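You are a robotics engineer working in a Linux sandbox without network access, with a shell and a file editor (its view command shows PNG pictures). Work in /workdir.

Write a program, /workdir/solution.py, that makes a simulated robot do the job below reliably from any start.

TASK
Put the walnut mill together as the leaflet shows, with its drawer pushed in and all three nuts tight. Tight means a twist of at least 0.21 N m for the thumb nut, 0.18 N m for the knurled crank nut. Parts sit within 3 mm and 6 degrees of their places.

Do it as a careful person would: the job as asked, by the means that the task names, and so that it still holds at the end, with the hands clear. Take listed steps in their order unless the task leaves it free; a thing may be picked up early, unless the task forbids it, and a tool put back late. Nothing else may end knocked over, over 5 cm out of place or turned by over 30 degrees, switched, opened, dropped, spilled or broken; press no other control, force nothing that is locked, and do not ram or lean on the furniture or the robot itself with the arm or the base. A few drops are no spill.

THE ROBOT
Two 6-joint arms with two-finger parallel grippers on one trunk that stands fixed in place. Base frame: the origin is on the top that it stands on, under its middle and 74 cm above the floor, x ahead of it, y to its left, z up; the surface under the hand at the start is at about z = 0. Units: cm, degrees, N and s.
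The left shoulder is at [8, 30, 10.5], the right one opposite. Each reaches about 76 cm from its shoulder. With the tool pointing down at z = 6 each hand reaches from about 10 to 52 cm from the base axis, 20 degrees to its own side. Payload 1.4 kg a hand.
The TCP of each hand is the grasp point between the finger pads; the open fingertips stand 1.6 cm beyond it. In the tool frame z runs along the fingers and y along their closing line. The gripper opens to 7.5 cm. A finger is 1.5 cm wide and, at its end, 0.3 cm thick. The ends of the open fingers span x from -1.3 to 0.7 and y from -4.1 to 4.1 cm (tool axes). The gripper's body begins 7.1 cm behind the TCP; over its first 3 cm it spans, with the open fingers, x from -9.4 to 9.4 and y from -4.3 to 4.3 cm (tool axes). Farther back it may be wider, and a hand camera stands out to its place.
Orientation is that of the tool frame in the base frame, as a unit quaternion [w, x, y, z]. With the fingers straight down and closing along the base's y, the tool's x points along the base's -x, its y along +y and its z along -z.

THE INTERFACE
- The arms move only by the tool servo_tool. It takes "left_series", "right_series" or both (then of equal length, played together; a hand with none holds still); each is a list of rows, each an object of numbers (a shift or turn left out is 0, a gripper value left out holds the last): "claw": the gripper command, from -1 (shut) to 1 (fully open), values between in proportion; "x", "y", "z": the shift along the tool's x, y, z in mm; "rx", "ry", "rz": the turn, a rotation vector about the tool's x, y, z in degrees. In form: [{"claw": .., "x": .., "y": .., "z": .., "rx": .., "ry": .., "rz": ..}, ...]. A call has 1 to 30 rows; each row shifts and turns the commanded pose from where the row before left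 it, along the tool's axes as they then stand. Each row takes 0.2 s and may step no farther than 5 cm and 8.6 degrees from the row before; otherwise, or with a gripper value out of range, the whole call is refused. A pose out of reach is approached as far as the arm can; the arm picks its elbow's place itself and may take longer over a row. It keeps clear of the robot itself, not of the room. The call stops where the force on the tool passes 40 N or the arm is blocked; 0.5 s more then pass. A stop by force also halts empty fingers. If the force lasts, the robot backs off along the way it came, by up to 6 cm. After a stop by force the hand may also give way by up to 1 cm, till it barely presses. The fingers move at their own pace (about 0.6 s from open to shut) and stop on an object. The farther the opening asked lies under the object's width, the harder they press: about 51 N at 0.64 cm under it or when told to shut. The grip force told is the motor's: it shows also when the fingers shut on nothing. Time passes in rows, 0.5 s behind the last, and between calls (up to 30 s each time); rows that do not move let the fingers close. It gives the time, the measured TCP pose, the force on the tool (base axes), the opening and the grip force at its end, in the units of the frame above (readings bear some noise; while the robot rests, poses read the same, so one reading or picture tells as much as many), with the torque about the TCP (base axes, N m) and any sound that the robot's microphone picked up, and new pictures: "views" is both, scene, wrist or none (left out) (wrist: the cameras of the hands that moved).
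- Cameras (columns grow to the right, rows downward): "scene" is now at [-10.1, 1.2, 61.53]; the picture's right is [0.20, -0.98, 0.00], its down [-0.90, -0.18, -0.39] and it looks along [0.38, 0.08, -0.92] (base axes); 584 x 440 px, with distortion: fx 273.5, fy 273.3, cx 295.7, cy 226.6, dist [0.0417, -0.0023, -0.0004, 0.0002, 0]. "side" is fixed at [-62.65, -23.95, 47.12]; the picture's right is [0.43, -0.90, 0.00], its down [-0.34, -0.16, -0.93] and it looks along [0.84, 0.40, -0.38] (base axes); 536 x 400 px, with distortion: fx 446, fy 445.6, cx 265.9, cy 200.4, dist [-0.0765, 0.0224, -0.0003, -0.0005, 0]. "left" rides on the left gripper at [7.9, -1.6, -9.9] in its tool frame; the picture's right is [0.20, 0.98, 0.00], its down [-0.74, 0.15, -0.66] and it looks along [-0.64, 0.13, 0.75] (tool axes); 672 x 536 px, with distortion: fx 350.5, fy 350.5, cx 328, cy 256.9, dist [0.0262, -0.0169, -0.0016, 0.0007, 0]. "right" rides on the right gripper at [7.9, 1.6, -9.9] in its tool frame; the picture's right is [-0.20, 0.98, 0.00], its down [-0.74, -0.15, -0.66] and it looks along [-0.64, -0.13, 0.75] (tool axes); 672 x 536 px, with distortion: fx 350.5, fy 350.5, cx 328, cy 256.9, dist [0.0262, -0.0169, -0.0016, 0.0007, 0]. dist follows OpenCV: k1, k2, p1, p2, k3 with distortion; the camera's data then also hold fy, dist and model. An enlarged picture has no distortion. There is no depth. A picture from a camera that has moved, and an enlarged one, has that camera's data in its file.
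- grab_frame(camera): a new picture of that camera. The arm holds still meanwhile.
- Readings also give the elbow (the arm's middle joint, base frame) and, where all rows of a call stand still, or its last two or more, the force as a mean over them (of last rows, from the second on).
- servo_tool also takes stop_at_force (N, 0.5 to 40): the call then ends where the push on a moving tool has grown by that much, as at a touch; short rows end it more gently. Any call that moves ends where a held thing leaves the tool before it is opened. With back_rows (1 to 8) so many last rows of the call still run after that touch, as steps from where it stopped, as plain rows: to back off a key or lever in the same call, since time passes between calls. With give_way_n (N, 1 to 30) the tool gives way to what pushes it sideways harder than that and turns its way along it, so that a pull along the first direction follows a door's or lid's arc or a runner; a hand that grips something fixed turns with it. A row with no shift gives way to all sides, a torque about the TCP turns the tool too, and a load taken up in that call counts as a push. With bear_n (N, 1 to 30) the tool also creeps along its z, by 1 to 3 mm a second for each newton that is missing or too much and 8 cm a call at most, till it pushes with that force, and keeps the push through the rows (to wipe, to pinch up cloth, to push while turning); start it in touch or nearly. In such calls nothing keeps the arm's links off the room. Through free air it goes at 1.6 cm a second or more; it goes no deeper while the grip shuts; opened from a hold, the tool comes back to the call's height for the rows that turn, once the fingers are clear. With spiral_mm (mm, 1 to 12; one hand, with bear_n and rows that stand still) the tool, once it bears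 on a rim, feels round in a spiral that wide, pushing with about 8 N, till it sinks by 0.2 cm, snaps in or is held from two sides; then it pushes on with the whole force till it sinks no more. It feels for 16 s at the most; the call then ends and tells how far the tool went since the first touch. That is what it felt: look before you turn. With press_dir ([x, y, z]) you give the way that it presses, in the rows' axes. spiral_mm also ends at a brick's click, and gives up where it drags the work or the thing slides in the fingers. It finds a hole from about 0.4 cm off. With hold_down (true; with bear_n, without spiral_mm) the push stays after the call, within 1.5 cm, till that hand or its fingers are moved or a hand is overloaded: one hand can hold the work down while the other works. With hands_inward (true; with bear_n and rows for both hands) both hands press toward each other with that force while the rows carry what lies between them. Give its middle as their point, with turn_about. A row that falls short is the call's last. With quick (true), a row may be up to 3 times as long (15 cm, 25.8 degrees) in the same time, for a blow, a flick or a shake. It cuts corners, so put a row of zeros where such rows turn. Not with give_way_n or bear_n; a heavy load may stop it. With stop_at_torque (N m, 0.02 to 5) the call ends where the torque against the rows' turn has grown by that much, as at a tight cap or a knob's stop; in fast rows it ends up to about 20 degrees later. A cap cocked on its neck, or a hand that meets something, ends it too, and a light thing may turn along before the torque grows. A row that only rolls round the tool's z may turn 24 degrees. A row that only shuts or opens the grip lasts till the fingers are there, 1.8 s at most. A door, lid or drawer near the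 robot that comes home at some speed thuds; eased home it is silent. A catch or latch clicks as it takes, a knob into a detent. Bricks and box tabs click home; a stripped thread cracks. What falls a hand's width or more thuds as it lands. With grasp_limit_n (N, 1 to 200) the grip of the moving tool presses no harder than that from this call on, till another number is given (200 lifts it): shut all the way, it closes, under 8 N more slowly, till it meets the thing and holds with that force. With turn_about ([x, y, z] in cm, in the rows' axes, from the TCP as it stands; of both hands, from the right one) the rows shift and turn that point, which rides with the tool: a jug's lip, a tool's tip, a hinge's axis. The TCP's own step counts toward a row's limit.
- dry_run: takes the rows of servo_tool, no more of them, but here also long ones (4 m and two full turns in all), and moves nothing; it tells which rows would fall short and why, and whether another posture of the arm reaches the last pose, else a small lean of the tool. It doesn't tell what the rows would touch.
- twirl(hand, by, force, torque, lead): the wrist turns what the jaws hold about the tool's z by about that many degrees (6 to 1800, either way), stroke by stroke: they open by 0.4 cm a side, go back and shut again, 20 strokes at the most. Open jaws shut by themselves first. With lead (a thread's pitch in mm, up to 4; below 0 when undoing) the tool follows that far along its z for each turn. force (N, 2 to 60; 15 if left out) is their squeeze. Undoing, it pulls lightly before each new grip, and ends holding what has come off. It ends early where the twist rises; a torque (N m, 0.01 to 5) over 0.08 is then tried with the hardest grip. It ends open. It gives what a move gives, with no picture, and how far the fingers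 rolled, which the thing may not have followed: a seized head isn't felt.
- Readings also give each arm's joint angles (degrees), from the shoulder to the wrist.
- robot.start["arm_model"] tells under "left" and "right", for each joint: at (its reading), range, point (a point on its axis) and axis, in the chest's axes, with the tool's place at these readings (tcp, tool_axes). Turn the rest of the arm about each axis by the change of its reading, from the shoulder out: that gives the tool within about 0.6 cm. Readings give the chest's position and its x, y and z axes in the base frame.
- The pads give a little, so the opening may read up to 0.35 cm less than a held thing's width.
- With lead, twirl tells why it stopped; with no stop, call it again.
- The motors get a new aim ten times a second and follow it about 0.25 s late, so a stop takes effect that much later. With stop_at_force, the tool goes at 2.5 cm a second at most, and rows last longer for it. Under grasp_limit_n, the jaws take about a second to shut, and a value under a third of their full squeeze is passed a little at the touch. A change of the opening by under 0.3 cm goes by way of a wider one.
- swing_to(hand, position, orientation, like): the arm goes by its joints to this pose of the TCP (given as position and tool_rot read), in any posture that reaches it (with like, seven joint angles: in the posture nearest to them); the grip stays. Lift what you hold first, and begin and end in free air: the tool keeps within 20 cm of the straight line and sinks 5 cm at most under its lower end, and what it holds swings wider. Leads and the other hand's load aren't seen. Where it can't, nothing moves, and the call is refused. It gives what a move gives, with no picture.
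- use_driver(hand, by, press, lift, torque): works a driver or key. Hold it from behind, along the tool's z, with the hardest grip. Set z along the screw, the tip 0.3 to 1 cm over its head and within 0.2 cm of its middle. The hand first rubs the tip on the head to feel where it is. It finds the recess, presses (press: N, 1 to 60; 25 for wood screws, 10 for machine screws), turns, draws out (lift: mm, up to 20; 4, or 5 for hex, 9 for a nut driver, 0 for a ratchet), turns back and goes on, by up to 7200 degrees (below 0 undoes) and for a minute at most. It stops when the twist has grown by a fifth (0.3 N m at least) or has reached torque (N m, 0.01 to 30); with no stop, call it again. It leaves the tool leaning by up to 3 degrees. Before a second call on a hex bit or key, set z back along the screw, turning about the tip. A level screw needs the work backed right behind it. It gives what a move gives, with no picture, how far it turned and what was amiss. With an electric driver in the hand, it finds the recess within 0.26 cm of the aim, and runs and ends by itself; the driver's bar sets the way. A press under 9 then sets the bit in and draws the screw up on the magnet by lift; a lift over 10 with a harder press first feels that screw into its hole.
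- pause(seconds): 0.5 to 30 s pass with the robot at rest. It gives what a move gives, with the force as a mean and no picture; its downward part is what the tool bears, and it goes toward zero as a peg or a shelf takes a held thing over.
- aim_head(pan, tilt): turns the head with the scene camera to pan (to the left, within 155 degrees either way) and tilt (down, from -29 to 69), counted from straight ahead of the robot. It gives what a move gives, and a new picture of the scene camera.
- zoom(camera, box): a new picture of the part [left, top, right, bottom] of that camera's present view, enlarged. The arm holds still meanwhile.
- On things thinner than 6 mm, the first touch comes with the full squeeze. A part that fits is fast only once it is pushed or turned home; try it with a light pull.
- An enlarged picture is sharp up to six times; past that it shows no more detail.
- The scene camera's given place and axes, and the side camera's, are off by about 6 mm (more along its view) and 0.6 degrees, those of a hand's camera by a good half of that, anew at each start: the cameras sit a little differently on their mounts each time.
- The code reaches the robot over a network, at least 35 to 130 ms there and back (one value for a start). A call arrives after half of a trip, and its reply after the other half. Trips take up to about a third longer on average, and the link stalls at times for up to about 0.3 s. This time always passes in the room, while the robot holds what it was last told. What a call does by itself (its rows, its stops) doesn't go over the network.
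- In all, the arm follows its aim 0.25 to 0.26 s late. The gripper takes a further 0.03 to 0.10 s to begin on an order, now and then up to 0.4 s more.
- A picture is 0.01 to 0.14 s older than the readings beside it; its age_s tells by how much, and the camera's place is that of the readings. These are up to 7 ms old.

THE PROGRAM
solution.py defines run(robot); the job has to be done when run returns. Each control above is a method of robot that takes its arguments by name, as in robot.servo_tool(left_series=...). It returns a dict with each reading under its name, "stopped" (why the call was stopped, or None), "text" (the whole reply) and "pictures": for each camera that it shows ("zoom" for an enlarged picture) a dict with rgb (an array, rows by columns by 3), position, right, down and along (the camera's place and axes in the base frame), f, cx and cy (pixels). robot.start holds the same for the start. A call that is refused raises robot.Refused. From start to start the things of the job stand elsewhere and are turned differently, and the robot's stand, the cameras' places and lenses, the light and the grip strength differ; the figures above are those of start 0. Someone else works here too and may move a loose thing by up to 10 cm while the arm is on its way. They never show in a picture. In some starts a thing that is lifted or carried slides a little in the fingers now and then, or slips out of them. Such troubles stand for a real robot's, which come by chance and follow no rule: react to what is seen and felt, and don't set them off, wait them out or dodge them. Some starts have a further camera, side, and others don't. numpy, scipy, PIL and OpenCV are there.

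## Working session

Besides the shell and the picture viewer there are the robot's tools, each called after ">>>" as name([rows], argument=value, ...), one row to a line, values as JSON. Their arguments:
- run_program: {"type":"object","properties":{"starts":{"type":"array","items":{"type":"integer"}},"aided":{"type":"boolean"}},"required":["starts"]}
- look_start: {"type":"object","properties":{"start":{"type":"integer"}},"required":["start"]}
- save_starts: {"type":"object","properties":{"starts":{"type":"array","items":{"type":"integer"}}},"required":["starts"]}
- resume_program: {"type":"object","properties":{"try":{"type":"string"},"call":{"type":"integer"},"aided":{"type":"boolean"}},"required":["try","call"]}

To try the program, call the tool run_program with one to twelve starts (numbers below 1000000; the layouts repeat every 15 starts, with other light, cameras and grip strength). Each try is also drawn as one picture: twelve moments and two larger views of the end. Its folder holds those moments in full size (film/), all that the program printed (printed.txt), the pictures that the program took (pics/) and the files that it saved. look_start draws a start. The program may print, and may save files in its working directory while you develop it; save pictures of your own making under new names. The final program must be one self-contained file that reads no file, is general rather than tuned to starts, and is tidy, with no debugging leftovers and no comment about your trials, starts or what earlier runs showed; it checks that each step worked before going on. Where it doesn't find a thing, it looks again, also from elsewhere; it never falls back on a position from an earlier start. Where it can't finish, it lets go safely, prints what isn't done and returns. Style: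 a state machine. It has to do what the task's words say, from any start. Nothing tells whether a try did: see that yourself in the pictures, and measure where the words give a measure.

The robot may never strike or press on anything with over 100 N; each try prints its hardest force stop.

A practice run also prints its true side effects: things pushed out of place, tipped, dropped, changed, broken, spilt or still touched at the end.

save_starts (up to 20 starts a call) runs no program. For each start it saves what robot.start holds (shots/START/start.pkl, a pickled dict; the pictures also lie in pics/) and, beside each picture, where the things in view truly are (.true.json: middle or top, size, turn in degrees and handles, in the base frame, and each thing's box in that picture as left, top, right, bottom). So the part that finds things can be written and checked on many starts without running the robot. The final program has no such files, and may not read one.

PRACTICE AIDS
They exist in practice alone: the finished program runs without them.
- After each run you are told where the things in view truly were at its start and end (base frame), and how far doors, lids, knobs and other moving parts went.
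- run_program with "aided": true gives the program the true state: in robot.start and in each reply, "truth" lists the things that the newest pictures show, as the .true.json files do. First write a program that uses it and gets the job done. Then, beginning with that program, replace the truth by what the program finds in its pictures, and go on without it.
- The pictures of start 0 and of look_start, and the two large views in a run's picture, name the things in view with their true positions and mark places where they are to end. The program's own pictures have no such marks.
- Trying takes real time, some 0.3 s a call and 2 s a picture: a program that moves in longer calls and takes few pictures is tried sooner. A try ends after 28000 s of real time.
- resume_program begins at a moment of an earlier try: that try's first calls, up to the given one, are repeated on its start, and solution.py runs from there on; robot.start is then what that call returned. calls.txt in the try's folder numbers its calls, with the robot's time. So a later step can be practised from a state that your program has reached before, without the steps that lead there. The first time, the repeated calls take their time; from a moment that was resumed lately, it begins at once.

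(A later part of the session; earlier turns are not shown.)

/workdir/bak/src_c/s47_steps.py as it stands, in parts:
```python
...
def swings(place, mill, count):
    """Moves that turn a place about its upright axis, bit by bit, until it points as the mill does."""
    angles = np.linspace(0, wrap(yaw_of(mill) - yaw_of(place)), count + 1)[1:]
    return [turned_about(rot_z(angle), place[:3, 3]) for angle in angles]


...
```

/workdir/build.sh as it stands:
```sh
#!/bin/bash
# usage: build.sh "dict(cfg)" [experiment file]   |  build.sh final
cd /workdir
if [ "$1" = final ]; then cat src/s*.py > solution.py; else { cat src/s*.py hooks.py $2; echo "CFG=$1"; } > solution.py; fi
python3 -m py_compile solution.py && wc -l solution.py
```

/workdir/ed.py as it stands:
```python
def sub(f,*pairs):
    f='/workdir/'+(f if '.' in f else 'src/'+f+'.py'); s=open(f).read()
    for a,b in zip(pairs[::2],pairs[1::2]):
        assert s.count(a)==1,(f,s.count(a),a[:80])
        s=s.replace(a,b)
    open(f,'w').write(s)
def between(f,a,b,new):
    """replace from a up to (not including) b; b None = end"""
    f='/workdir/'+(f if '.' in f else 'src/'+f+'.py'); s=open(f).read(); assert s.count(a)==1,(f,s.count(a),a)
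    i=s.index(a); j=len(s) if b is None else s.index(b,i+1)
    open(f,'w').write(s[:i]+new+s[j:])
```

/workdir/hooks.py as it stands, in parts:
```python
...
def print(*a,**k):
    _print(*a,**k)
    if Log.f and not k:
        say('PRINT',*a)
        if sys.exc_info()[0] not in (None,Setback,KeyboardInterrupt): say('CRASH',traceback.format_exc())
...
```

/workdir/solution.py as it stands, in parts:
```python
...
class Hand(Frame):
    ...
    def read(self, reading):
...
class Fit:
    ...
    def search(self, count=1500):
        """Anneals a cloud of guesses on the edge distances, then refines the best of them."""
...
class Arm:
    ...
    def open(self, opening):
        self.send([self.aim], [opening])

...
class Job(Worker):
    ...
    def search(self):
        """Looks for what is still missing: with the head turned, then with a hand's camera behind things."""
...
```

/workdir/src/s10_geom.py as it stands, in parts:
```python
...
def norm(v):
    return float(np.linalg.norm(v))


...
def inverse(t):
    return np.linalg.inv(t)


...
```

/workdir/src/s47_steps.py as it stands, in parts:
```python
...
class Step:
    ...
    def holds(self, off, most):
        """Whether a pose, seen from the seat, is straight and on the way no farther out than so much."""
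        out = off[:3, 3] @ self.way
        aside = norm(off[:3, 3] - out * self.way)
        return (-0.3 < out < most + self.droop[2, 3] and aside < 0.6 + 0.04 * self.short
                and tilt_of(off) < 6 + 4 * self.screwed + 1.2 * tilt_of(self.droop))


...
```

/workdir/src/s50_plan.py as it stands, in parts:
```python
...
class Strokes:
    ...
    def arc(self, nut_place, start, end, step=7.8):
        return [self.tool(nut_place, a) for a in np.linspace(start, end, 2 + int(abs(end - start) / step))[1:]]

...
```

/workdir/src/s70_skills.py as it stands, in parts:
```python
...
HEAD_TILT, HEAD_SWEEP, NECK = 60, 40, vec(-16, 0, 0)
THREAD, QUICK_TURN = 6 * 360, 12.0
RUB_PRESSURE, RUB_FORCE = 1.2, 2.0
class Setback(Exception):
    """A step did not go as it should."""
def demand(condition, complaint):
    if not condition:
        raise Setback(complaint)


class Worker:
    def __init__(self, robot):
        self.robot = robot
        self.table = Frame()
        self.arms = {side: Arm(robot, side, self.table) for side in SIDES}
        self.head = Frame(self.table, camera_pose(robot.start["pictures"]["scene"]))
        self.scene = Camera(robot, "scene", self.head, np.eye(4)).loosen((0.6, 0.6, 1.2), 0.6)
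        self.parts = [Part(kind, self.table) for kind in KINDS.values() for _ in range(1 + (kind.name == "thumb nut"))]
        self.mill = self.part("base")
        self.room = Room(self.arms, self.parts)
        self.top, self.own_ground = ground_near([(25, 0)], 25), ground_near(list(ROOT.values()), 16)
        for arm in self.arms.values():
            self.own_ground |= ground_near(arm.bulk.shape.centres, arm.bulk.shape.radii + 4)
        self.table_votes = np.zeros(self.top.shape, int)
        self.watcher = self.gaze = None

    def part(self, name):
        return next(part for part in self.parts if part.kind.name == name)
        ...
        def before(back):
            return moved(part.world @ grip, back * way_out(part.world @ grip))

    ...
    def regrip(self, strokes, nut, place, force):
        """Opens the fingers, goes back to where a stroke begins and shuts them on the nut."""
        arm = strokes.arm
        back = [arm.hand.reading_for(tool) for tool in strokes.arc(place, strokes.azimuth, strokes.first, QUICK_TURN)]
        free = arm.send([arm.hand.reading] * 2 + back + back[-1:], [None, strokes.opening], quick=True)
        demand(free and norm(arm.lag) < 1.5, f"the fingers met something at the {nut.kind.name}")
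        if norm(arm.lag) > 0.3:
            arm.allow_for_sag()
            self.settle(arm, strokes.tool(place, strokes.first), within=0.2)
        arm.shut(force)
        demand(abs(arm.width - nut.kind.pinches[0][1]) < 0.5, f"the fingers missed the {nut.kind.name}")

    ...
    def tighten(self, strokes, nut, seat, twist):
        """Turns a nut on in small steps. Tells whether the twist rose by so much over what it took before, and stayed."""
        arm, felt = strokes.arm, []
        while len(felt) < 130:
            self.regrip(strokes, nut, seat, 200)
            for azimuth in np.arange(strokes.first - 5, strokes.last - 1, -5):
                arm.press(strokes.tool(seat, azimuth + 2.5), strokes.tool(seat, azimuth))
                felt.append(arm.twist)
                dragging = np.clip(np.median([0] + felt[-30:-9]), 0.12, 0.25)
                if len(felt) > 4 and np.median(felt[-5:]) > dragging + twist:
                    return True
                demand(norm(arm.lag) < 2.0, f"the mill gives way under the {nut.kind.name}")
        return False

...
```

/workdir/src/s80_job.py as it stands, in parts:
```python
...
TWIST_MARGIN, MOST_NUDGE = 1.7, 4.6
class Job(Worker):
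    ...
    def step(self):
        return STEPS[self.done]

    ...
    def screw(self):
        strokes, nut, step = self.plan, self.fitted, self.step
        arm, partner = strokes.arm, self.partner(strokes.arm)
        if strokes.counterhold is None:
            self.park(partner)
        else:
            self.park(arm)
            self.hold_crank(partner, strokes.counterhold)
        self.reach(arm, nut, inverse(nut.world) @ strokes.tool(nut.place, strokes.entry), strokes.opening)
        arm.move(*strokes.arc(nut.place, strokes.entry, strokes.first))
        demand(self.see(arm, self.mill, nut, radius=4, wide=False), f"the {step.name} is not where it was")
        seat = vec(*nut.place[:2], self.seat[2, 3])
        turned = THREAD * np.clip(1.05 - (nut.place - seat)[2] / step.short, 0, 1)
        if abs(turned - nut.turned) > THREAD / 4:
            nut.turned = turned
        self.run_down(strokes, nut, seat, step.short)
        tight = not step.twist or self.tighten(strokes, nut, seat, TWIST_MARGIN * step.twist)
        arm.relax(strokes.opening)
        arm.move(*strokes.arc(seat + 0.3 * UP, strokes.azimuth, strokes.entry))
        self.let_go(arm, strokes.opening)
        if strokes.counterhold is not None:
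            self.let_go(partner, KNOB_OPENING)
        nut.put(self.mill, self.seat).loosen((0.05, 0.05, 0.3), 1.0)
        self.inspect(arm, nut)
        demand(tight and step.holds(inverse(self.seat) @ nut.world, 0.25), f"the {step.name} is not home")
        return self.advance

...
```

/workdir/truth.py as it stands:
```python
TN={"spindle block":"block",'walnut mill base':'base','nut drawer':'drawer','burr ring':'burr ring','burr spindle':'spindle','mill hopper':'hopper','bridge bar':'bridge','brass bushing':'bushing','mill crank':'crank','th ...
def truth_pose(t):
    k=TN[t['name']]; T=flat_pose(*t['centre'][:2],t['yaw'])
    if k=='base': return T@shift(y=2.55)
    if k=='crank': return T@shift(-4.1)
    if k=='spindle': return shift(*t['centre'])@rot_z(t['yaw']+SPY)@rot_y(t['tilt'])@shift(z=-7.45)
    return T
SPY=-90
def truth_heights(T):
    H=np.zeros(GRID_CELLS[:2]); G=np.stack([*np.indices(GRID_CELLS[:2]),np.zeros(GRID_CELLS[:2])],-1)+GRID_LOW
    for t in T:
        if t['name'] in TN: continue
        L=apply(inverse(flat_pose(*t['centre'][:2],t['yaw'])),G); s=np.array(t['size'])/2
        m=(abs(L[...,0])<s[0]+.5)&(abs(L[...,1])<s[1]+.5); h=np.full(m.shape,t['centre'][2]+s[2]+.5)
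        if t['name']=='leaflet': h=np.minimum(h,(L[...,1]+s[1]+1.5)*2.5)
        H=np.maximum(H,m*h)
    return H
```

```bash
cd /workdir && cat > /tmp/e.py <<'EOF'
from ed import *
sub('s70_skills',
"THREAD, QUICK_TURN = 6 * 360, 12.0","THREAD, QUICK_TURN, WARY_TURN = 6 * 360, 12.0, 8.0",
"        self.watcher = self.gaze = None\n","        self.watcher = self.gaze = None\n        self.swing = QUICK_TURN\n",
'''        """Opens the fingers, goes back to where a stroke begins and shuts them on the nut."""''',
'''        """Opens the fingers, swings back to where a stroke begins and shuts them on the nut. A snag slows later swings."""''',
"strokes.arc(place, strokes.azimuth, strokes.first, QUICK_TURN)]","strokes.arc(place, strokes.azimuth, strokes.first, self.swing)]",
'''        demand(free and norm(arm.lag) < 1.5, f"the fingers met something at the {nut.kind.name}")
''','''        if not free or norm(arm.lag) > 1.5:
            self.swing = WARY_TURN
            raise Setback(f"the fingers met something at the {nut.kind.name}")
''',
'''        """Turns a nut on in small steps. Tells whether the twist rose by so much over what it took before, and stayed."""''',
'''        """Turns a nut on in small steps until the twist stays so much over what it took before. Gives that rise, or 0."""''',
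'''                dragging = np.clip(np.median([0] + felt[-30:-9]), 0.12, 0.25)
                if len(felt) > 4 and np.median(felt[-5:]) > dragging + twist:
                    return True
''','''                rise = np.median(felt[-5:]) - np.clip(np.median([0] + felt[-30:-9]), 0.12, 0.25)
                if len(felt) > 4 and rise > twist:
                    return rise
''',
'''{nut.kind.name}")
        return False
''','''{nut.kind.name}")
        return 0.0
''')
sub('s80_job',
"        tight = not step.twist or self.tighten(strokes, nut, seat, TWIST_MARGIN * step.twist)\n",
"        twist = self.tighten(strokes, nut, seat, TWIST_MARGIN * step.twist) if step.twist else 0.0\n",
'''        demand(tight and step.holds(inverse(self.seat) @ nut.world, 0.25), f"the {step.name} is not home")
''','''        demand(twist >= step.twist and step.holds(inverse(self.seat) @ nut.world, 0.25), f"the {step.name} is not home")
        if twist:
            print(f"The {step.name} took a twist of {twist:.2f} N m.")
''')
EOF
PYTHONPATH=. python3 /tmp/e.py && cat src/s50_plan.py
```

```text
# ----------------------------------------------------------------------------
# Planning: clearances, ways through the air, and which hand holds a part how.
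# ----------------------------------------------------------------------------

GRID_LOW, GRID_CELLS = vec(-30, -85, 0), (131, 171, 50)
GROUND = np.moveaxis(np.indices((*GRID_CELLS[:2], 1)), 0, -1)[:, :, 0] + GRID_LOW
STAND_OFF, PUSH_GAP, KNOB_OPENING = 6.0, 0.7, 4.6
SPARE_OPENINGS = (2.6, 1.5, 0.9)
RELAY_COST = 5.0
RAISED, TUCKED = (-15, 85, 60), (-35, 120, 80)  # Shoulder, elbow and pitch.
LANE_ROOM, SLIDING_RADIUS, MILL_SIDE = 0.8, 9.0, ((6.2, 5.0), (6.8, 9.55))


def cheapest(plans):
    return min((plan for plan in plans if plan and np.isfinite(plan.cost)), key=lambda plan: plan.cost, default=None)


def wrist_out(side, q):
    """How far the wrist stands out from the swivel's axis, on which the arm's posture is not defined."""
    frames = links(side, q)
    return ((frames[4][..., :3, 3] - ROOT[side]) * frames[0][..., :3, 0]).sum(-1)


def strain(side, q):
    """How poor postures are; infinite where the arm folds onto itself or is stretched right out."""
    cost = 2 * np.maximum(1 - joint_room(side, q) / 20, 0) ** 2 + (q[..., 4] / 70) ** 4 + 0.3 * (q[..., 5] / 100) ** 2
    cost += np.maximum(-q[..., 1] / 25 - 1, 0) ** 2 + np.maximum((62 - q[..., 2]) / 13, 0) ** 2
    return np.where((wrist_out(side, q) < 7) | (q[..., 2] < 28), np.inf, cost)


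def way_out(tools):
    """The direction in which open fingers leave what they held: between backward and upward."""
    y, z = tools[..., :3, 1], tools[..., :3, 2]
    way = 0.9 * (UP - y * y[..., 2:]) - z
    return way / np.linalg.norm(way, axis=-1, keepdims=True)


def coming_and_going(tools, opening):
    return [(moved(tools, back * way_out(tools)), opening, 0.2 * back) for back in (0, 1.5, 3.5, STAND_OFF)]


def off_segment(points, a, b):
    a, ray = a[..., None, :], (b - a)[..., None, :]
    share = np.clip(((points - a) * ray).sum(-1, keepdims=True) / (ray ** 2).sum(-1, keepdims=True), 0, 1)
    return np.linalg.norm(points - a - share * ray, axis=-1)


def arm_bulk(side, q, width):
    """Spheres around a whole arm, with a margin around the links that swing."""
    fingers, balls = apply(forward(side, q), [(-2.5, 0, -4.5), (-0.7, 0, -0.3)]), ARM_BALLS[side]
    return Balls(np.vstack([ball_centres(side, q), fingers]),
                 np.r_[balls[:, 3] + np.where(balls[:, 4], 1.5, 0.3), 3.8 + width / 2, 1.6 + width / 2])


class Room:
    """All that an arm must keep clear of."""

    def __init__(self, arms, parts):
        self.arms, self.parts, self.slack = arms, parts, 0.0
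        self.rest = {side: vec(0, -35, 100, 55, 0, 0) for side in SIDES}
        self.failures = {side: np.zeros((0, 6)) for side in SIDES}
        self.set_clutter(np.zeros(GRID_CELLS[:2]))

    def shun(self, arm):
        """Notes that something went wrong in an arm's present posture, so that later plans differ."""
        self.failures[arm.side] = np.vstack([self.failures[arm.side], arm.posture])

    def set_clutter(self, heights):
        grid = np.moveaxis(np.indices(GRID_CELLS, np.float32), 0, -1) + GRID_LOW.astype(np.float32)
        solid = grid[..., 2] < heights[..., None]
        for ball in POLE_BALLS:
            near = tuple(slice(max(int(c) - 7, 0), int(c) + 8) for c in ball[:3] - GRID_LOW)
            solid[near] |= np.linalg.norm(grid[near] - ball[:3], axis=-1) < ball[3]
        for root in ROOT.values():
            solid |= (abs(grid - np.float32(root * (1, 1, 0))) < MOUNT_ROOM).all(-1)
        self.heights = heights
        self.clutter = np.float32(ndimage.distance_transform_edt(~solid) - ndimage.distance_transform_cdt(solid) - 0.3)

    def choose_rests(self):
        """Finds each arm a high posture in which it is out of the way, and clear of the walls."""
        for side, outward in zip(SIDES, (1, -1)):
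            postures = np.array(list(product(outward * np.arange(-40.0, 26, 5), (-35, -20), [100], (45, 60), [0], [0])))
            room = self.clearance(self.arms[side], postures, FULL_OPENING).min(1)
            self.rest[side] = postures[np.argmax(postures @ (outward, -1, 0, -0.3, 0, 0) + 15 * np.minimum(room, 4))]

    def distance(self, points, ignore=()):
        """From the clutter and the parts that no hand holds."""
        near = ndimage.map_coordinates(self.clutter, (points - GRID_LOW).T, order=1, mode="nearest")
        for part in self.parts:
            if part.found and part not in ignore and not isinstance(part.parent, Hand):
                close = np.flatnonzero(cdist(points, [part.middle])[:, 0] < part.shape.radius + 7)
                near[close] = np.minimum(near[close], part.distance(points[close]))
        return near

    def other_arm(self, arm, resting):
        other = self.arms[SIDES[1 - SIDES.index(arm.side)]]
        return arm_bulk(other.side, self.rest[other.side] if resting else other.posture, other.width)

    def clearance(self, arm, q, opening, ignore=(), load=None, other=None):
        """For many postures, the room left to the fingertips, the rest of the fingers, the arm, and the load."""
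        frames = links(arm.side, q)
        tools = frames[-1]
        spread = np.multiply.outer(np.broadcast_to(opening, len(q)) / 2, FINGER_BALLS[:, 4])
        fingers = apply(tools, FINGER_BALLS[:, :3]) + spread[..., None] * tools[:, None, :3, 1]
        balls = ARM_BALLS[arm.side][5:]
        load = np.zeros((0, 3)) if load is None else load
        points = np.concatenate([fingers, ball_centres(arm.side, q)[:, 5:], apply(tools, load)], 1)
        radii = np.r_[FINGER_BALLS[:, 3], balls[:, 3] + 0.5, np.zeros(len(load))]
        group = np.r_[FINGER_BALLS[:, 2] < 0, np.full(len(balls), 2), np.full(len(load), 3)]
        flat = points.reshape(-1, 3)
        other = other or self.other_arm(arm, resting=True)
        near = np.minimum(self.distance(flat, ignore), other.distance(flat)).reshape(len(q), -1)
        shoulder, elbow = frames[1][:, :3, 3], frames[2][:, :3, 3]
        own = np.minimum(off_segment(points, shoulder * (1, 1, 0), shoulder) - 5.4, off_segment(points, shoulder, elbow) - 4.5)
        own[:, len(FINGER_BALLS) + np.flatnonzero(balls[:, 4] < 4)] = np.inf
        as_read = apply(forward(arm.side, q + arm.hand.misreading) @ inverse(tools), points)  # The robot's guard goes by this.
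        pole = off_segment(as_read, *POLE_ENDS) - POLE_RADIUS
        near = np.min([near, own, pole, points[..., 2]], 0) - radii
        return np.stack([near[:, group == k].min(1, initial=9.0) for k in range(4)], 1)

    def with_least_slack(self, plan):
        """What a planning function gives with the usual margins or, failing that, with narrower ones."""
        for self.slack in (0.0, 0.4):
            result = plan()
            if result:
                break
        self.slack = 0.0
        return result

    def cost(self, arm, stages, cost=0.0, ignore=(), other=None):
        """How poor each of many sequences is; a stage is (tool poses, openings, room wanted)."""
        count, slack, misreading = len(stages[0][0]), self.slack, arm.hand.misreading
        cost = cost + np.zeros(count)
        postures, worst = np.zeros((len(stages), count, 6)), np.zeros((2, count))
        alive = np.flatnonzero(np.isfinite(cost))
        for q, (tools, _, wanted) in zip(postures, stages):
            q[alive] = solve(arm.side, tools[alive])
            alive = alive[joint_room(arm.side, q[alive] + misreading) > 5 - 10 * slack - 5 * min(np.max(wanted), 1)]
        for q in postures:
            shunned = 2.5 * np.exp(-(cdist(q[alive], self.failures[arm.side]) / 35) ** 2).sum(1)
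            worst[0, alive] = np.maximum(worst[0, alive], strain(arm.side, q[alive] + misreading) + shunned)
        for q, (_, opening, wanted) in zip(postures, stages):
            alive = alive[np.isfinite(worst[:, alive]).all(0)]
            for some in np.array_split(alive, 1 + len(alive) // 200) if len(alive) else ():
                room = self.clearance(arm, q[some], np.broadcast_to(opening, count)[some], ignore, other=other) - wanted
                lack = np.maximum(-room.min(1), 0)
                crowding = np.exp(-np.maximum(room[:, :3], 0) / (0.3, 0.5, 1.2)) @ (1.0, 2.0, 2.5) + 6 * lack
                crowding[lack > slack + 0.8 * np.max(wanted)] = np.inf
                worst[1, some] = np.maximum(worst[1, some], crowding)
        total = np.full(count, np.inf)
        total[alive] = (cost + worst.sum(0))[alive]
        return total

    def viewpoint(self, arm, point, radius, rise=(10, 35), unlike=None, screens=()):
        """A pose from which the hand's camera sees a ball around a point, at an angle to another line of sight."""
        count = 2500
        azimuth, distance = RANDOM.uniform(0, 360, count), RANDOM.uniform(22, 60, count)
        sight = shift(*point) @ rot_z(azimuth) @ rot_x(90 + RANDOM.uniform(*rise, count))
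        sight = moved(sight, -distance[:, None] * sight[:, :3, 2])
        aside = rot_z(RANDOM.uniform(-100, 100, count)) @ rot_y(RANDOM.uniform(-22, 22, count)) @ rot_x(-20)
        tools = sight @ aside @ inverse(arm.camera.local)
        cost = 0.03 * distance + 0.01 * np.linalg.norm(solve(arm.side, tools) - arm.posture, axis=1)
        if unlike is not None:
            cost += 6 * (sight[:, :2, 2] @ unit(unlike[:2])) ** 4
        other = self.other_arm(arm, resting=False)
        cost = self.cost(arm, [(tools, FULL_OPENING, 5.0)], cost, other=other)
        best = [k for k in np.argsort(cost)[:80] if np.isfinite(cost[k])]
        targets = point + RANDOM.normal(size=(40, 3)) * radius / 2.5
        for k in best:
            hidden = other.blocks(targets, sight[k, :3, 3])
            for body in screens:
                back = inverse(body.world)
                hidden |= body.shape.blocks(apply(back, targets), apply(back, sight[k, :3, 3]))
            direct = np.linspace(arm.posture, solve(arm.side, tools[k]), 9)[1:-1]
            cost[k] += 10 * hidden.mean() + 4 * np.mean(self.clearance(arm, direct, arm.width, other=other).min(1) < 1) ** 0.5
        return tools[min(best, key=cost.__getitem__)] if best else None

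    def route(self, arm, goal):
        """Postures from where the arm is to a goal posture, as clear as can be had; None if there are none."""
        load = apply(arm.held.local, arm.held.shape.skin) if arm.held else None
        other, start = self.other_arm(arm, resting=False), arm.posture
        weights = vec(0.6, 0.6, 0.5, 0.3, 0.25, 0.12)

        def room_at(q):
            room = self.clearance(arm, q, arm.width, load=load, other=other).min(1)
            return np.minimum(room, wrist_out(arm.side, q + arm.hand.misreading) - 4)

        def leg_cost(a, b):
            length = norm((b - a) * weights)
            room = room_at(np.linspace(a, b, 3 + int(length / 1.2)))
            return length * (1 + 25 * np.mean(np.maximum(1 - room / 3.5, 0) ** 2)) + 1e-6 if room.min() > least else np.inf

        least = min(0.8, room_at(np.array([start, goal])).min() - 0.15)
        for count in (40, 120, 300):
            via = start + (goal - start) * np.clip(RANDOM.uniform(-0.3, 1.3, (count, 1)), 0, 1)
            via[:, 1:4] += (RANDOM.choice([RAISED, RAISED, TUCKED], count) - via[:, 1:4]) * RANDOM.uniform(0, 1, (count, 1))
            via += RANDOM.normal(size=via.shape) * math.sqrt(count)
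            via = np.clip(via, JOINT_LOW[arm.side] + 7, JOINT_HIGH[arm.side] - 7)
            via = via[(room_at(via) > 1.5) & (strain(arm.side, via) < 3)]
            nodes = np.vstack([start, goal, via])
            costs = cdist(nodes * weights, nodes * weights) + 1e-6
            known = np.zeros(costs.shape, bool)
            for _ in range(100 + count):
                lengths, next_node = dijkstra(np.where(known, costs, 2.0 * costs) + 2, indices=1, return_predecessors=True)
                if not np.isfinite(lengths[0]):
                    break
                path = [0]
                while path[-1] != 1:
                    path.append(next_node[path[-1]])
                new = [(a, b) for a, b in zip(path, path[1:]) if not known[a, b]]
                if not new:
                    return nodes[path]
                for a, b in new:
                    costs[a, b] = costs[b, a] = leg_cost(nodes[a], nodes[b])
                    known[a, b] = known[b, a] = True
        return None


class Holds:
    """For each grasp, the best way for one arm to have it on a part that is at one of some places.

    The part must be free to make the given moves from there, and the open hand to come and go at the first of them.
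    """

    def __init__(self, room, arm, grasps, places, moves, ignore, wanted=True):
        tools, widths = grasps[:2]
        at = (places[:, None] @ tools).reshape(-1, 4, 4)
        width = np.tile(widths, len(places))
        allowed = np.where(np.tile(np.broadcast_to(wanted, len(tools)), len(places)), 0.0, np.inf)
        carried = room.cost(arm, [(move @ at, width, 0.0) for move in moves[1:]], allowed, ignore)
        costs = []
        for k, spare in enumerate(SPARE_OPENINGS):
            opening = np.minimum(width + spare, FULL_OPENING)
            costs.append(room.cost(arm, coming_and_going(moves[0] @ at, opening), 0.5 * carried + 0.5 * k ** 2, ignore))
        costs = np.reshape(costs, (-1, len(tools)))
        best = costs.argmin(0)
        self.cost, self.place = costs.min(0), places[best % len(places)]
        self.tool = self.place @ tools
        self.width = widths
        self.opening = np.minimum(widths + np.take(SPARE_OPENINGS, best // len(places)), FULL_OPENING)


class Carry:
    """One arm takes a part and brings it to its seat, or to a spot on the table where it can be taken better."""

    def __init__(self, arm, part, pick, drop, grasp, cost, moves, sway):
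        self.arm, self.part, self.cost, self.moves, self.sway = arm, part, cost, moves, sway
        self.grip = inverse(part.world) @ pick.tool[grasp]
        self.width, self.opening = pick.width[grasp], pick.opening[grasp]
        self.goal, self.release = drop.tool[grasp] @ inverse(self.grip), drop.opening[grasp]
        self.tools, self.planned = np.array([pick.tool[grasp], drop.tool[grasp]]), True

    @property
    def final(self):
        return self.sway is not None

    def renew(self, room, goals):
        """Chooses among goals for the part as it now sits in the hand. Tells whether one can be reached."""
        self.grip = inverse(self.part.local)
        grasps, places = (self.grip[None], vec(self.width)), self.part.kind.alike(goals)
        drop = room.with_least_slack(lambda: cheapest([Holds(room, self.arm, grasps, places, self.moves, ())]))
        if drop:
            self.goal, self.release = drop.place[0], drop.opening[0]
        return drop is not None

    def tool_for(self, place):
        """Where the tool must be for the held part to be at a place; a round part's turn is left as planned."""
        spin = yaw_of(self.grip @ self.part.local) if self.part.kind.round else 0.0
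        return place @ rot_z(spin) @ inverse(self.part.local)


LIFT = [shift(z=z) for z in (0.0, 2.0, 5.0)]


def free_spots(room, part, keep_clear=()):
    """Poses of a part on the open table between the arms, the roomiest first."""
    xy = np.array([(x, y, 0.5) for x in range(14, 50, 2) for y in range(-30, 31, 2)], float)
    space = room.distance(xy, [part])
    for other in room.parts:
        if other.found and other is not part:
            space = np.minimum(space, cdist(xy[:, :2], apply(other.world, other.shape.skin)[:, :2]).min(1))
    if len(keep_clear):
        space = np.minimum(space, cdist(xy[:, :2], keep_clear[:, :2]).min(1) - 3)
    reach = np.max([np.linalg.norm(xy[:, :2] - ROOT[side][:2], axis=1) for side in SIDES], 0)
    merit = np.minimum(space - part.shape.radius, 6) - 0.2 * np.maximum(reach - 42, 0) - 0.02 * abs(xy[:, 0] - 26)
    merit[space < 0.6 * part.shape.radius + 1.5] = -np.inf
    spots = []
    while len(spots) < 6 and np.isfinite(merit.max()):
        spots.append(xy[merit.argmax()])
        merit[np.linalg.norm(xy - spots[-1], axis=1) < 9] = -np.inf
    return spots


def lying_poses(room, part, spot, rests):
    """The ways in which a part fits on a spot."""
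    poses = (place for rest in rests for place in moved(part.kind.lying(rest, 30), spot * (1, 1, 0)))
    return [place for place in poses if room.distance(apply(place, part.shape.skin), [part]).min() > 1.5]


def plan_carry(room, part, seats=(), ways_in=(), lift=LIFT, keep_clear=()):
    """The first carry of the best plan that brings a part to one of some seats, or just away if there are none.

    A way in is a sway with the moves that it leads to.
    """
    kind, arms = part.kind, list(room.arms.values())
    poorness = kind.grasps[2]

    def holds_at(places, free_to, wanted=(True, True)):
        return [Holds(room, arm, kind.grasps, kind.alike(places), free_to, [part], some) for arm, some in zip(arms, wanted)]

    def consider(drops, onward, sway=None, moves=LIFT):
        total = to_take + [holds.cost for holds in drops] + onward
        k, grasp = np.unravel_index(total.argmin(), total.shape)
        if np.isfinite(total[k, grasp]):
            plans.append(Carry(arms[k], part, picks[k], drops[k], grasp, total[k, grasp], moves, sway))

    picks, plans = holds_at([part.world], lift), []
    to_take = np.array([holds.cost for holds in picks]) + poorness
    if not np.isfinite(to_take.min()):
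        return None
    to_seat, floor = np.full(to_take.shape, np.inf), to_take.min()
    for sway, moves in ways_in:
        drops = holds_at(seats, moves)
        costs = np.array([holds.cost for holds in drops])
        consider(drops, costs + poorness + 0.6 * norm(sway), sway, moves)
        if plans and cheapest(plans).cost < 7:
            return cheapest(plans)
        to_seat = np.minimum(to_seat, 2 * costs + poorness + 0.6 * norm(sway))
        floor = to_take.min() + RELAY_COST + (to_seat + poorness).min()
    if not np.isfinite(floor):
        return None
    usual = part.lies_as_usual
    wanted = (to_take < to_take.min() + 2) | (to_seat < to_seat.min() + 3) | (room.slack > 0 or not usual)
    stops = []
    for spot in free_spots(room, part, keep_clear):
        if plans and cheapest(plans).cost < floor + 3:
            break
        stops += [holds_at([place], LIFT[::2], wanted)
                  for place in lying_poses(room, part, spot, kind.rests[:1] if usual else kind.rests)]
        ease = np.array([[holds.cost for holds in stop] for stop in stops]).reshape(-1, *to_take.shape)
        in_hand, onward = to_seat, np.zeros(len(stops))
        for _ in range(3 if seats else 0):
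            onward = RELAY_COST + (ease + poorness + in_hand).min((1, 2))
            in_hand = np.minimum(to_seat, (ease + onward[:, None, None]).min(0, initial=np.inf))
        for stop, rest_cost in zip(stops, onward):
            consider(stop, rest_cost)
    return cheapest(plans)


ATTITUDES = np.array([tool_pose((0, 0, 0), azimuth, lean) @ rot_z(roll)
                      for azimuth in range(0, 360, 15) for lean in range(0, 91, 10) for roll in range(-90, 91, 30)
                      if lean or not roll])
LEVEL_ATTITUDES = ATTITUDES[abs(ATTITUDES[:, 2, 1]) < 0.01]


class Push:
    """How shut fingertips best push a part, at a point of it, through a straight stroke."""

    def __init__(self, room, part, point, stroke):
        self.cost, self.part, way = np.inf, part, unit(stroke)
        tools = ATTITUDES[ATTITUDES[:, :3, 2] @ way > -0.2] @ shift(0.12, 0, -1.4)
        fingers = apply(tools, FINGER_BALLS[:, :3])
        ahead = (fingers @ way - np.clip(np.linalg.norm(np.cross(fingers, way), axis=2) - 1, 0, 9)).max(1)
        tools = moved(tools, point - np.outer(ahead + PUSH_GAP, way))
        for arm in room.arms.values():
            costs = room.cost(arm, coming_and_going(tools, 0.0), 2 * ahead)
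            for share, stages in ((0.5, 1), (1.0, 4)):
                with part.imagined(moved(part.world, share * stroke)):
                    costs = room.cost(arm, coming_and_going(moved(tools, share * stroke), 0.0)[:stages], 0.6 * costs)
            if costs.min() < self.cost:
                first = tools[costs.argmin()]
                self.cost, self.arm, self.tools = costs.min(), arm, np.array([first, moved(first, stroke)])


def plan_nudge(room, mill, lane, movable, most):
    """A push of at most so many cm on the mill's side that takes points in front of it clear of all that is not movable."""
    options, foot = [], apply(mill.world, mill.shape.skin)
    least = min(LANE_ROOM / 2, room.distance(foot, [mill]).min() - 0.2)
    for side, along, (out, height), length in product((0, 90, 180), np.linspace(-5, 5, 5), MILL_SIDE, np.arange(0.8, most, 0.3)):
        point = apply(mill.world @ rot_z(side), (out, along, height))
        stroke, lever = -length * heading(yaw_of(mill.world) + side), (point - mill.middle) * (1, 1, 0)
        angle = math.degrees(np.cross(lever, stroke)[2] / (SLIDING_RADIUS ** 2 + lever @ lever))
        slide = moved(turned_about(rot_z(angle), point), stroke)
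        freed = room.distance(apply(slide, lane), [mill, *movable]).min()
        if freed > LANE_ROOM / 2 and room.distance(apply(slide, foot), [mill]).min() > least:
            options.append((length + 0.1 * height - 4 * min(freed, 2 * LANE_ROOM), point, stroke))
    pushes = (Push(room, mill, point, stroke) for _, point, stroke in sorted(options, key=lambda option: option[0])[:25])
    return next((push for push in pushes if np.isfinite(push.cost)), None)


class Strokes:
    """The widest sweep in which one arm can turn a nut on an upright thread: from the first azimuth down to the last."""

    PAD_HEIGHT, STEP = 1.2, 7.5

    def __init__(self, room, arm, nut, seat, other=None):
        self.arm, self.opening = arm, nut.kind.pinches[0][1] + 1.6
        self.cost, self.counterhold = np.inf, None
        azimuths = bearing(seat - ROOT[arm.side]) + self.STEP * np.arange(-13, 14)
        leans = np.arange(18, 61, 6)
        tools = np.array([self.tool(seat, azimuth, lean) for lean in leans for azimuth in azimuths])
        stages = [(moved(tools, UP * rise), self.opening, (-0.15, 0, 0, 0)) for rise in (0, 0.8)]
        costs = room.cost(arm, stages, ignore=[nut], other=other).reshape(len(leans), -1)
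        entries = room.cost(arm, coming_and_going(tools, self.opening)[1:], ignore=[nut], other=other).reshape(costs.shape)
        for lean, cost, entry in zip(leans, costs, entries):
            for low, high in zip(*np.triu_indices(len(azimuths), 4)):
                some = slice(low, high + 1)
                total = cost[some].max() + 0.3 * entry[some].min() + 60 / min(high - low, 17) + (lean / 45) ** 4
                if total < self.cost:
                    self.cost, self.lean, self.first, self.last = total, lean, azimuths[high], azimuths[low]
                    self.entry = azimuths[some][entry[some].argmin()]
                    self.tools = np.array([self.tool(seat, self.first), self.tool(seat, self.last)])

    def tool(self, nut_place, azimuth, lean=None):
        return tool_pose(nut_place + UP * self.PAD_HEIGHT, azimuth, lean or self.lean) @ shift(*-PAD)

    def arc(self, nut_place, start, end, step=7.8):
        return [self.tool(nut_place, a) for a in np.linspace(start, end, 2 + int(abs(end - start) / step))[1:]]

    @property
    def azimuth(self):
        middle = (self.first + self.last) / 2
        return middle + wrap(bearing(self.arm.hand.world[:3, 1]) - 90 - middle)


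def levelled(crank, seat):
    """The crank's pose once it is lifted level under its nut's seat."""
    return shift(*seat - 0.8 * UP) @ rot_z(bearing(crank.world[:3, 0]))


def plan_counterhold(room, crank, nut, seat):
    """The best strokes for one hand on the crank's nut while the other holds the crank level by its knob."""
    level = levelled(crank, seat)
    tools = moved(LEVEL_ATTITUDES @ shift(*-PAD), apply(level, CRANK_KNOB))
    grips, plans = inverse(level) @ tools, []
    for holder, turner in (room.arms.values(), reversed(room.arms.values())):
        costs = room.cost(holder, coming_and_going(crank.world @ grips, KNOB_OPENING), abs(grips[:, 0, 1]))
        with crank.imagined(level):
            costs = room.cost(holder, coming_and_going(tools, KNOB_OPENING), 0.5 * costs)
            away = tools[:, :3, 2] @ (unit(seat - ROOT[turner.side]) + level[:3, 0] - 2 * UP)
            for k in {(costs + weight * away).argmin() for weight in (0.5, 1.5, 4.0)}:
                if np.isfinite(costs[k]):
                    strokes = Strokes(room, turner, nut, seat, arm_bulk(holder.side, solve(holder.side, tools[k]), 2.5))
                    strokes.cost, strokes.counterhold = strokes.cost + costs[k], grips[k]
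                    plans.append(strokes)
    return cheapest(plans)
```

```bash
cd /workdir && grep -n "WARY_TURN\|self.swing\|took a twist" src/*; ./build.sh final && cat > /tmp/chk.py <<'EOF'
import ast,re,collections
s=open('/workdir/solution.py').read()
t=ast.parse(s)
used=collections.Counter()
for n in ast.walk(t):
    if isinstance(n,ast.Name) and isinstance(n.ctx,ast.Load): used[n.id]+=1
    if isinstance(n,ast.Attribute) and isinstance(n.ctx,ast.Load): used[n.attr]+=1
    if isinstance(n,ast.AugAssign):
        pass
defs=[]
for n in ast.walk(t):
    if isinstance(n,(ast.FunctionDef,ast.ClassDef)): defs.append((n.name,n.lineno))
    if isinstance(n,ast.Name) and isinstance(n.ctx,ast.Store): defs.append((n.id,n.lineno))
    if isinstance(n,ast.Attribute) and isinstance(n.ctx,ast.Store): defs.append((n.attr,n.lineno))
    if isinstance(n,(ast.Import,ast.ImportFrom)):
        for a in n.names: defs.append(((a.asname or a.name),n.lineno))
print('unused',[d for d in defs if not used[d[0]] and not d[0].startswith('_')])
for f in ast.walk(t):
    if isinstance(f,ast.FunctionDef):
        loads={n.id for n in ast.walk(f) if isinstance(n,ast.Name) and isinstance(n.ctx,ast.Load)}
        st={n.id for n in ast.walk(f) if isinstance(n,ast.Name) and isinstance(n.ctx,ast.Store)}|{a.arg for a in f.args.args+f.args.kwonlyargs}
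        u=st-loads-{'_','self'}
        if u: print('local',f.name,f.lineno,u)
print('long',[(i+1,len(l)) for i,l in enumerate(s.split('\n')) if len(l)>130])
print([l for l in s.split('\n') if re.search(r'open\(|truth|pickle|imwrite|save|TODO|debug|trial|\btry\b',l) and 'arm.open' not in l])
EOF
python3 /tmp/chk.py; cat /sys/fs/cgroup/memory.events 2>/dev/null; ps aux --sort=-rss | head -5
```

```text
src/s70_skills.py:9:THREAD, QUICK_TURN, WARY_TURN = 6 * 360, 12.0, 8.0
src/s70_skills.py:37:        self.swing = QUICK_TURN
src/s70_skills.py:309:        back = [arm.hand.reading_for(tool) for tool in strokes.arc(place, strokes.azimuth, strokes.first, self.swing)]
src/s70_skills.py:312:            self.swing = WARY_TURN
src/s80_job.py:450:            print(f"The {step.name} took a twist of {twist:.2f} N m.")
2860 solution.py
unused [('run', 2858)]
local outline 304 {'eye'}
long []
['        try:', '    def open(self, opening):', '    try:', '        try:', '        try:']
USER       PID %CPU %MEM    VSZ   RSS TTY      STAT START   TIME COMMAND
root         1  0.9  0.3  66416 13668 ?        S<Ll 12:32   2:24 /process_api --firecracker-init --addr 0.0.0.0:2024 --max-ws-buffer-size 32768 --block-local-connections --log-vsock-port 5002 --control-vsock-port 5001 --listen-vsock-port 2024 --tcp-readiness-only --auth-required
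agent    29895  0.0  0.1   7112  4176 ?        R    16:49   0:00 ps aux --sort=-rss
agent     2620  0.0  0.0   5788  3256 ?        Ss   12:37   0:00 bash /dev/fd/3
```

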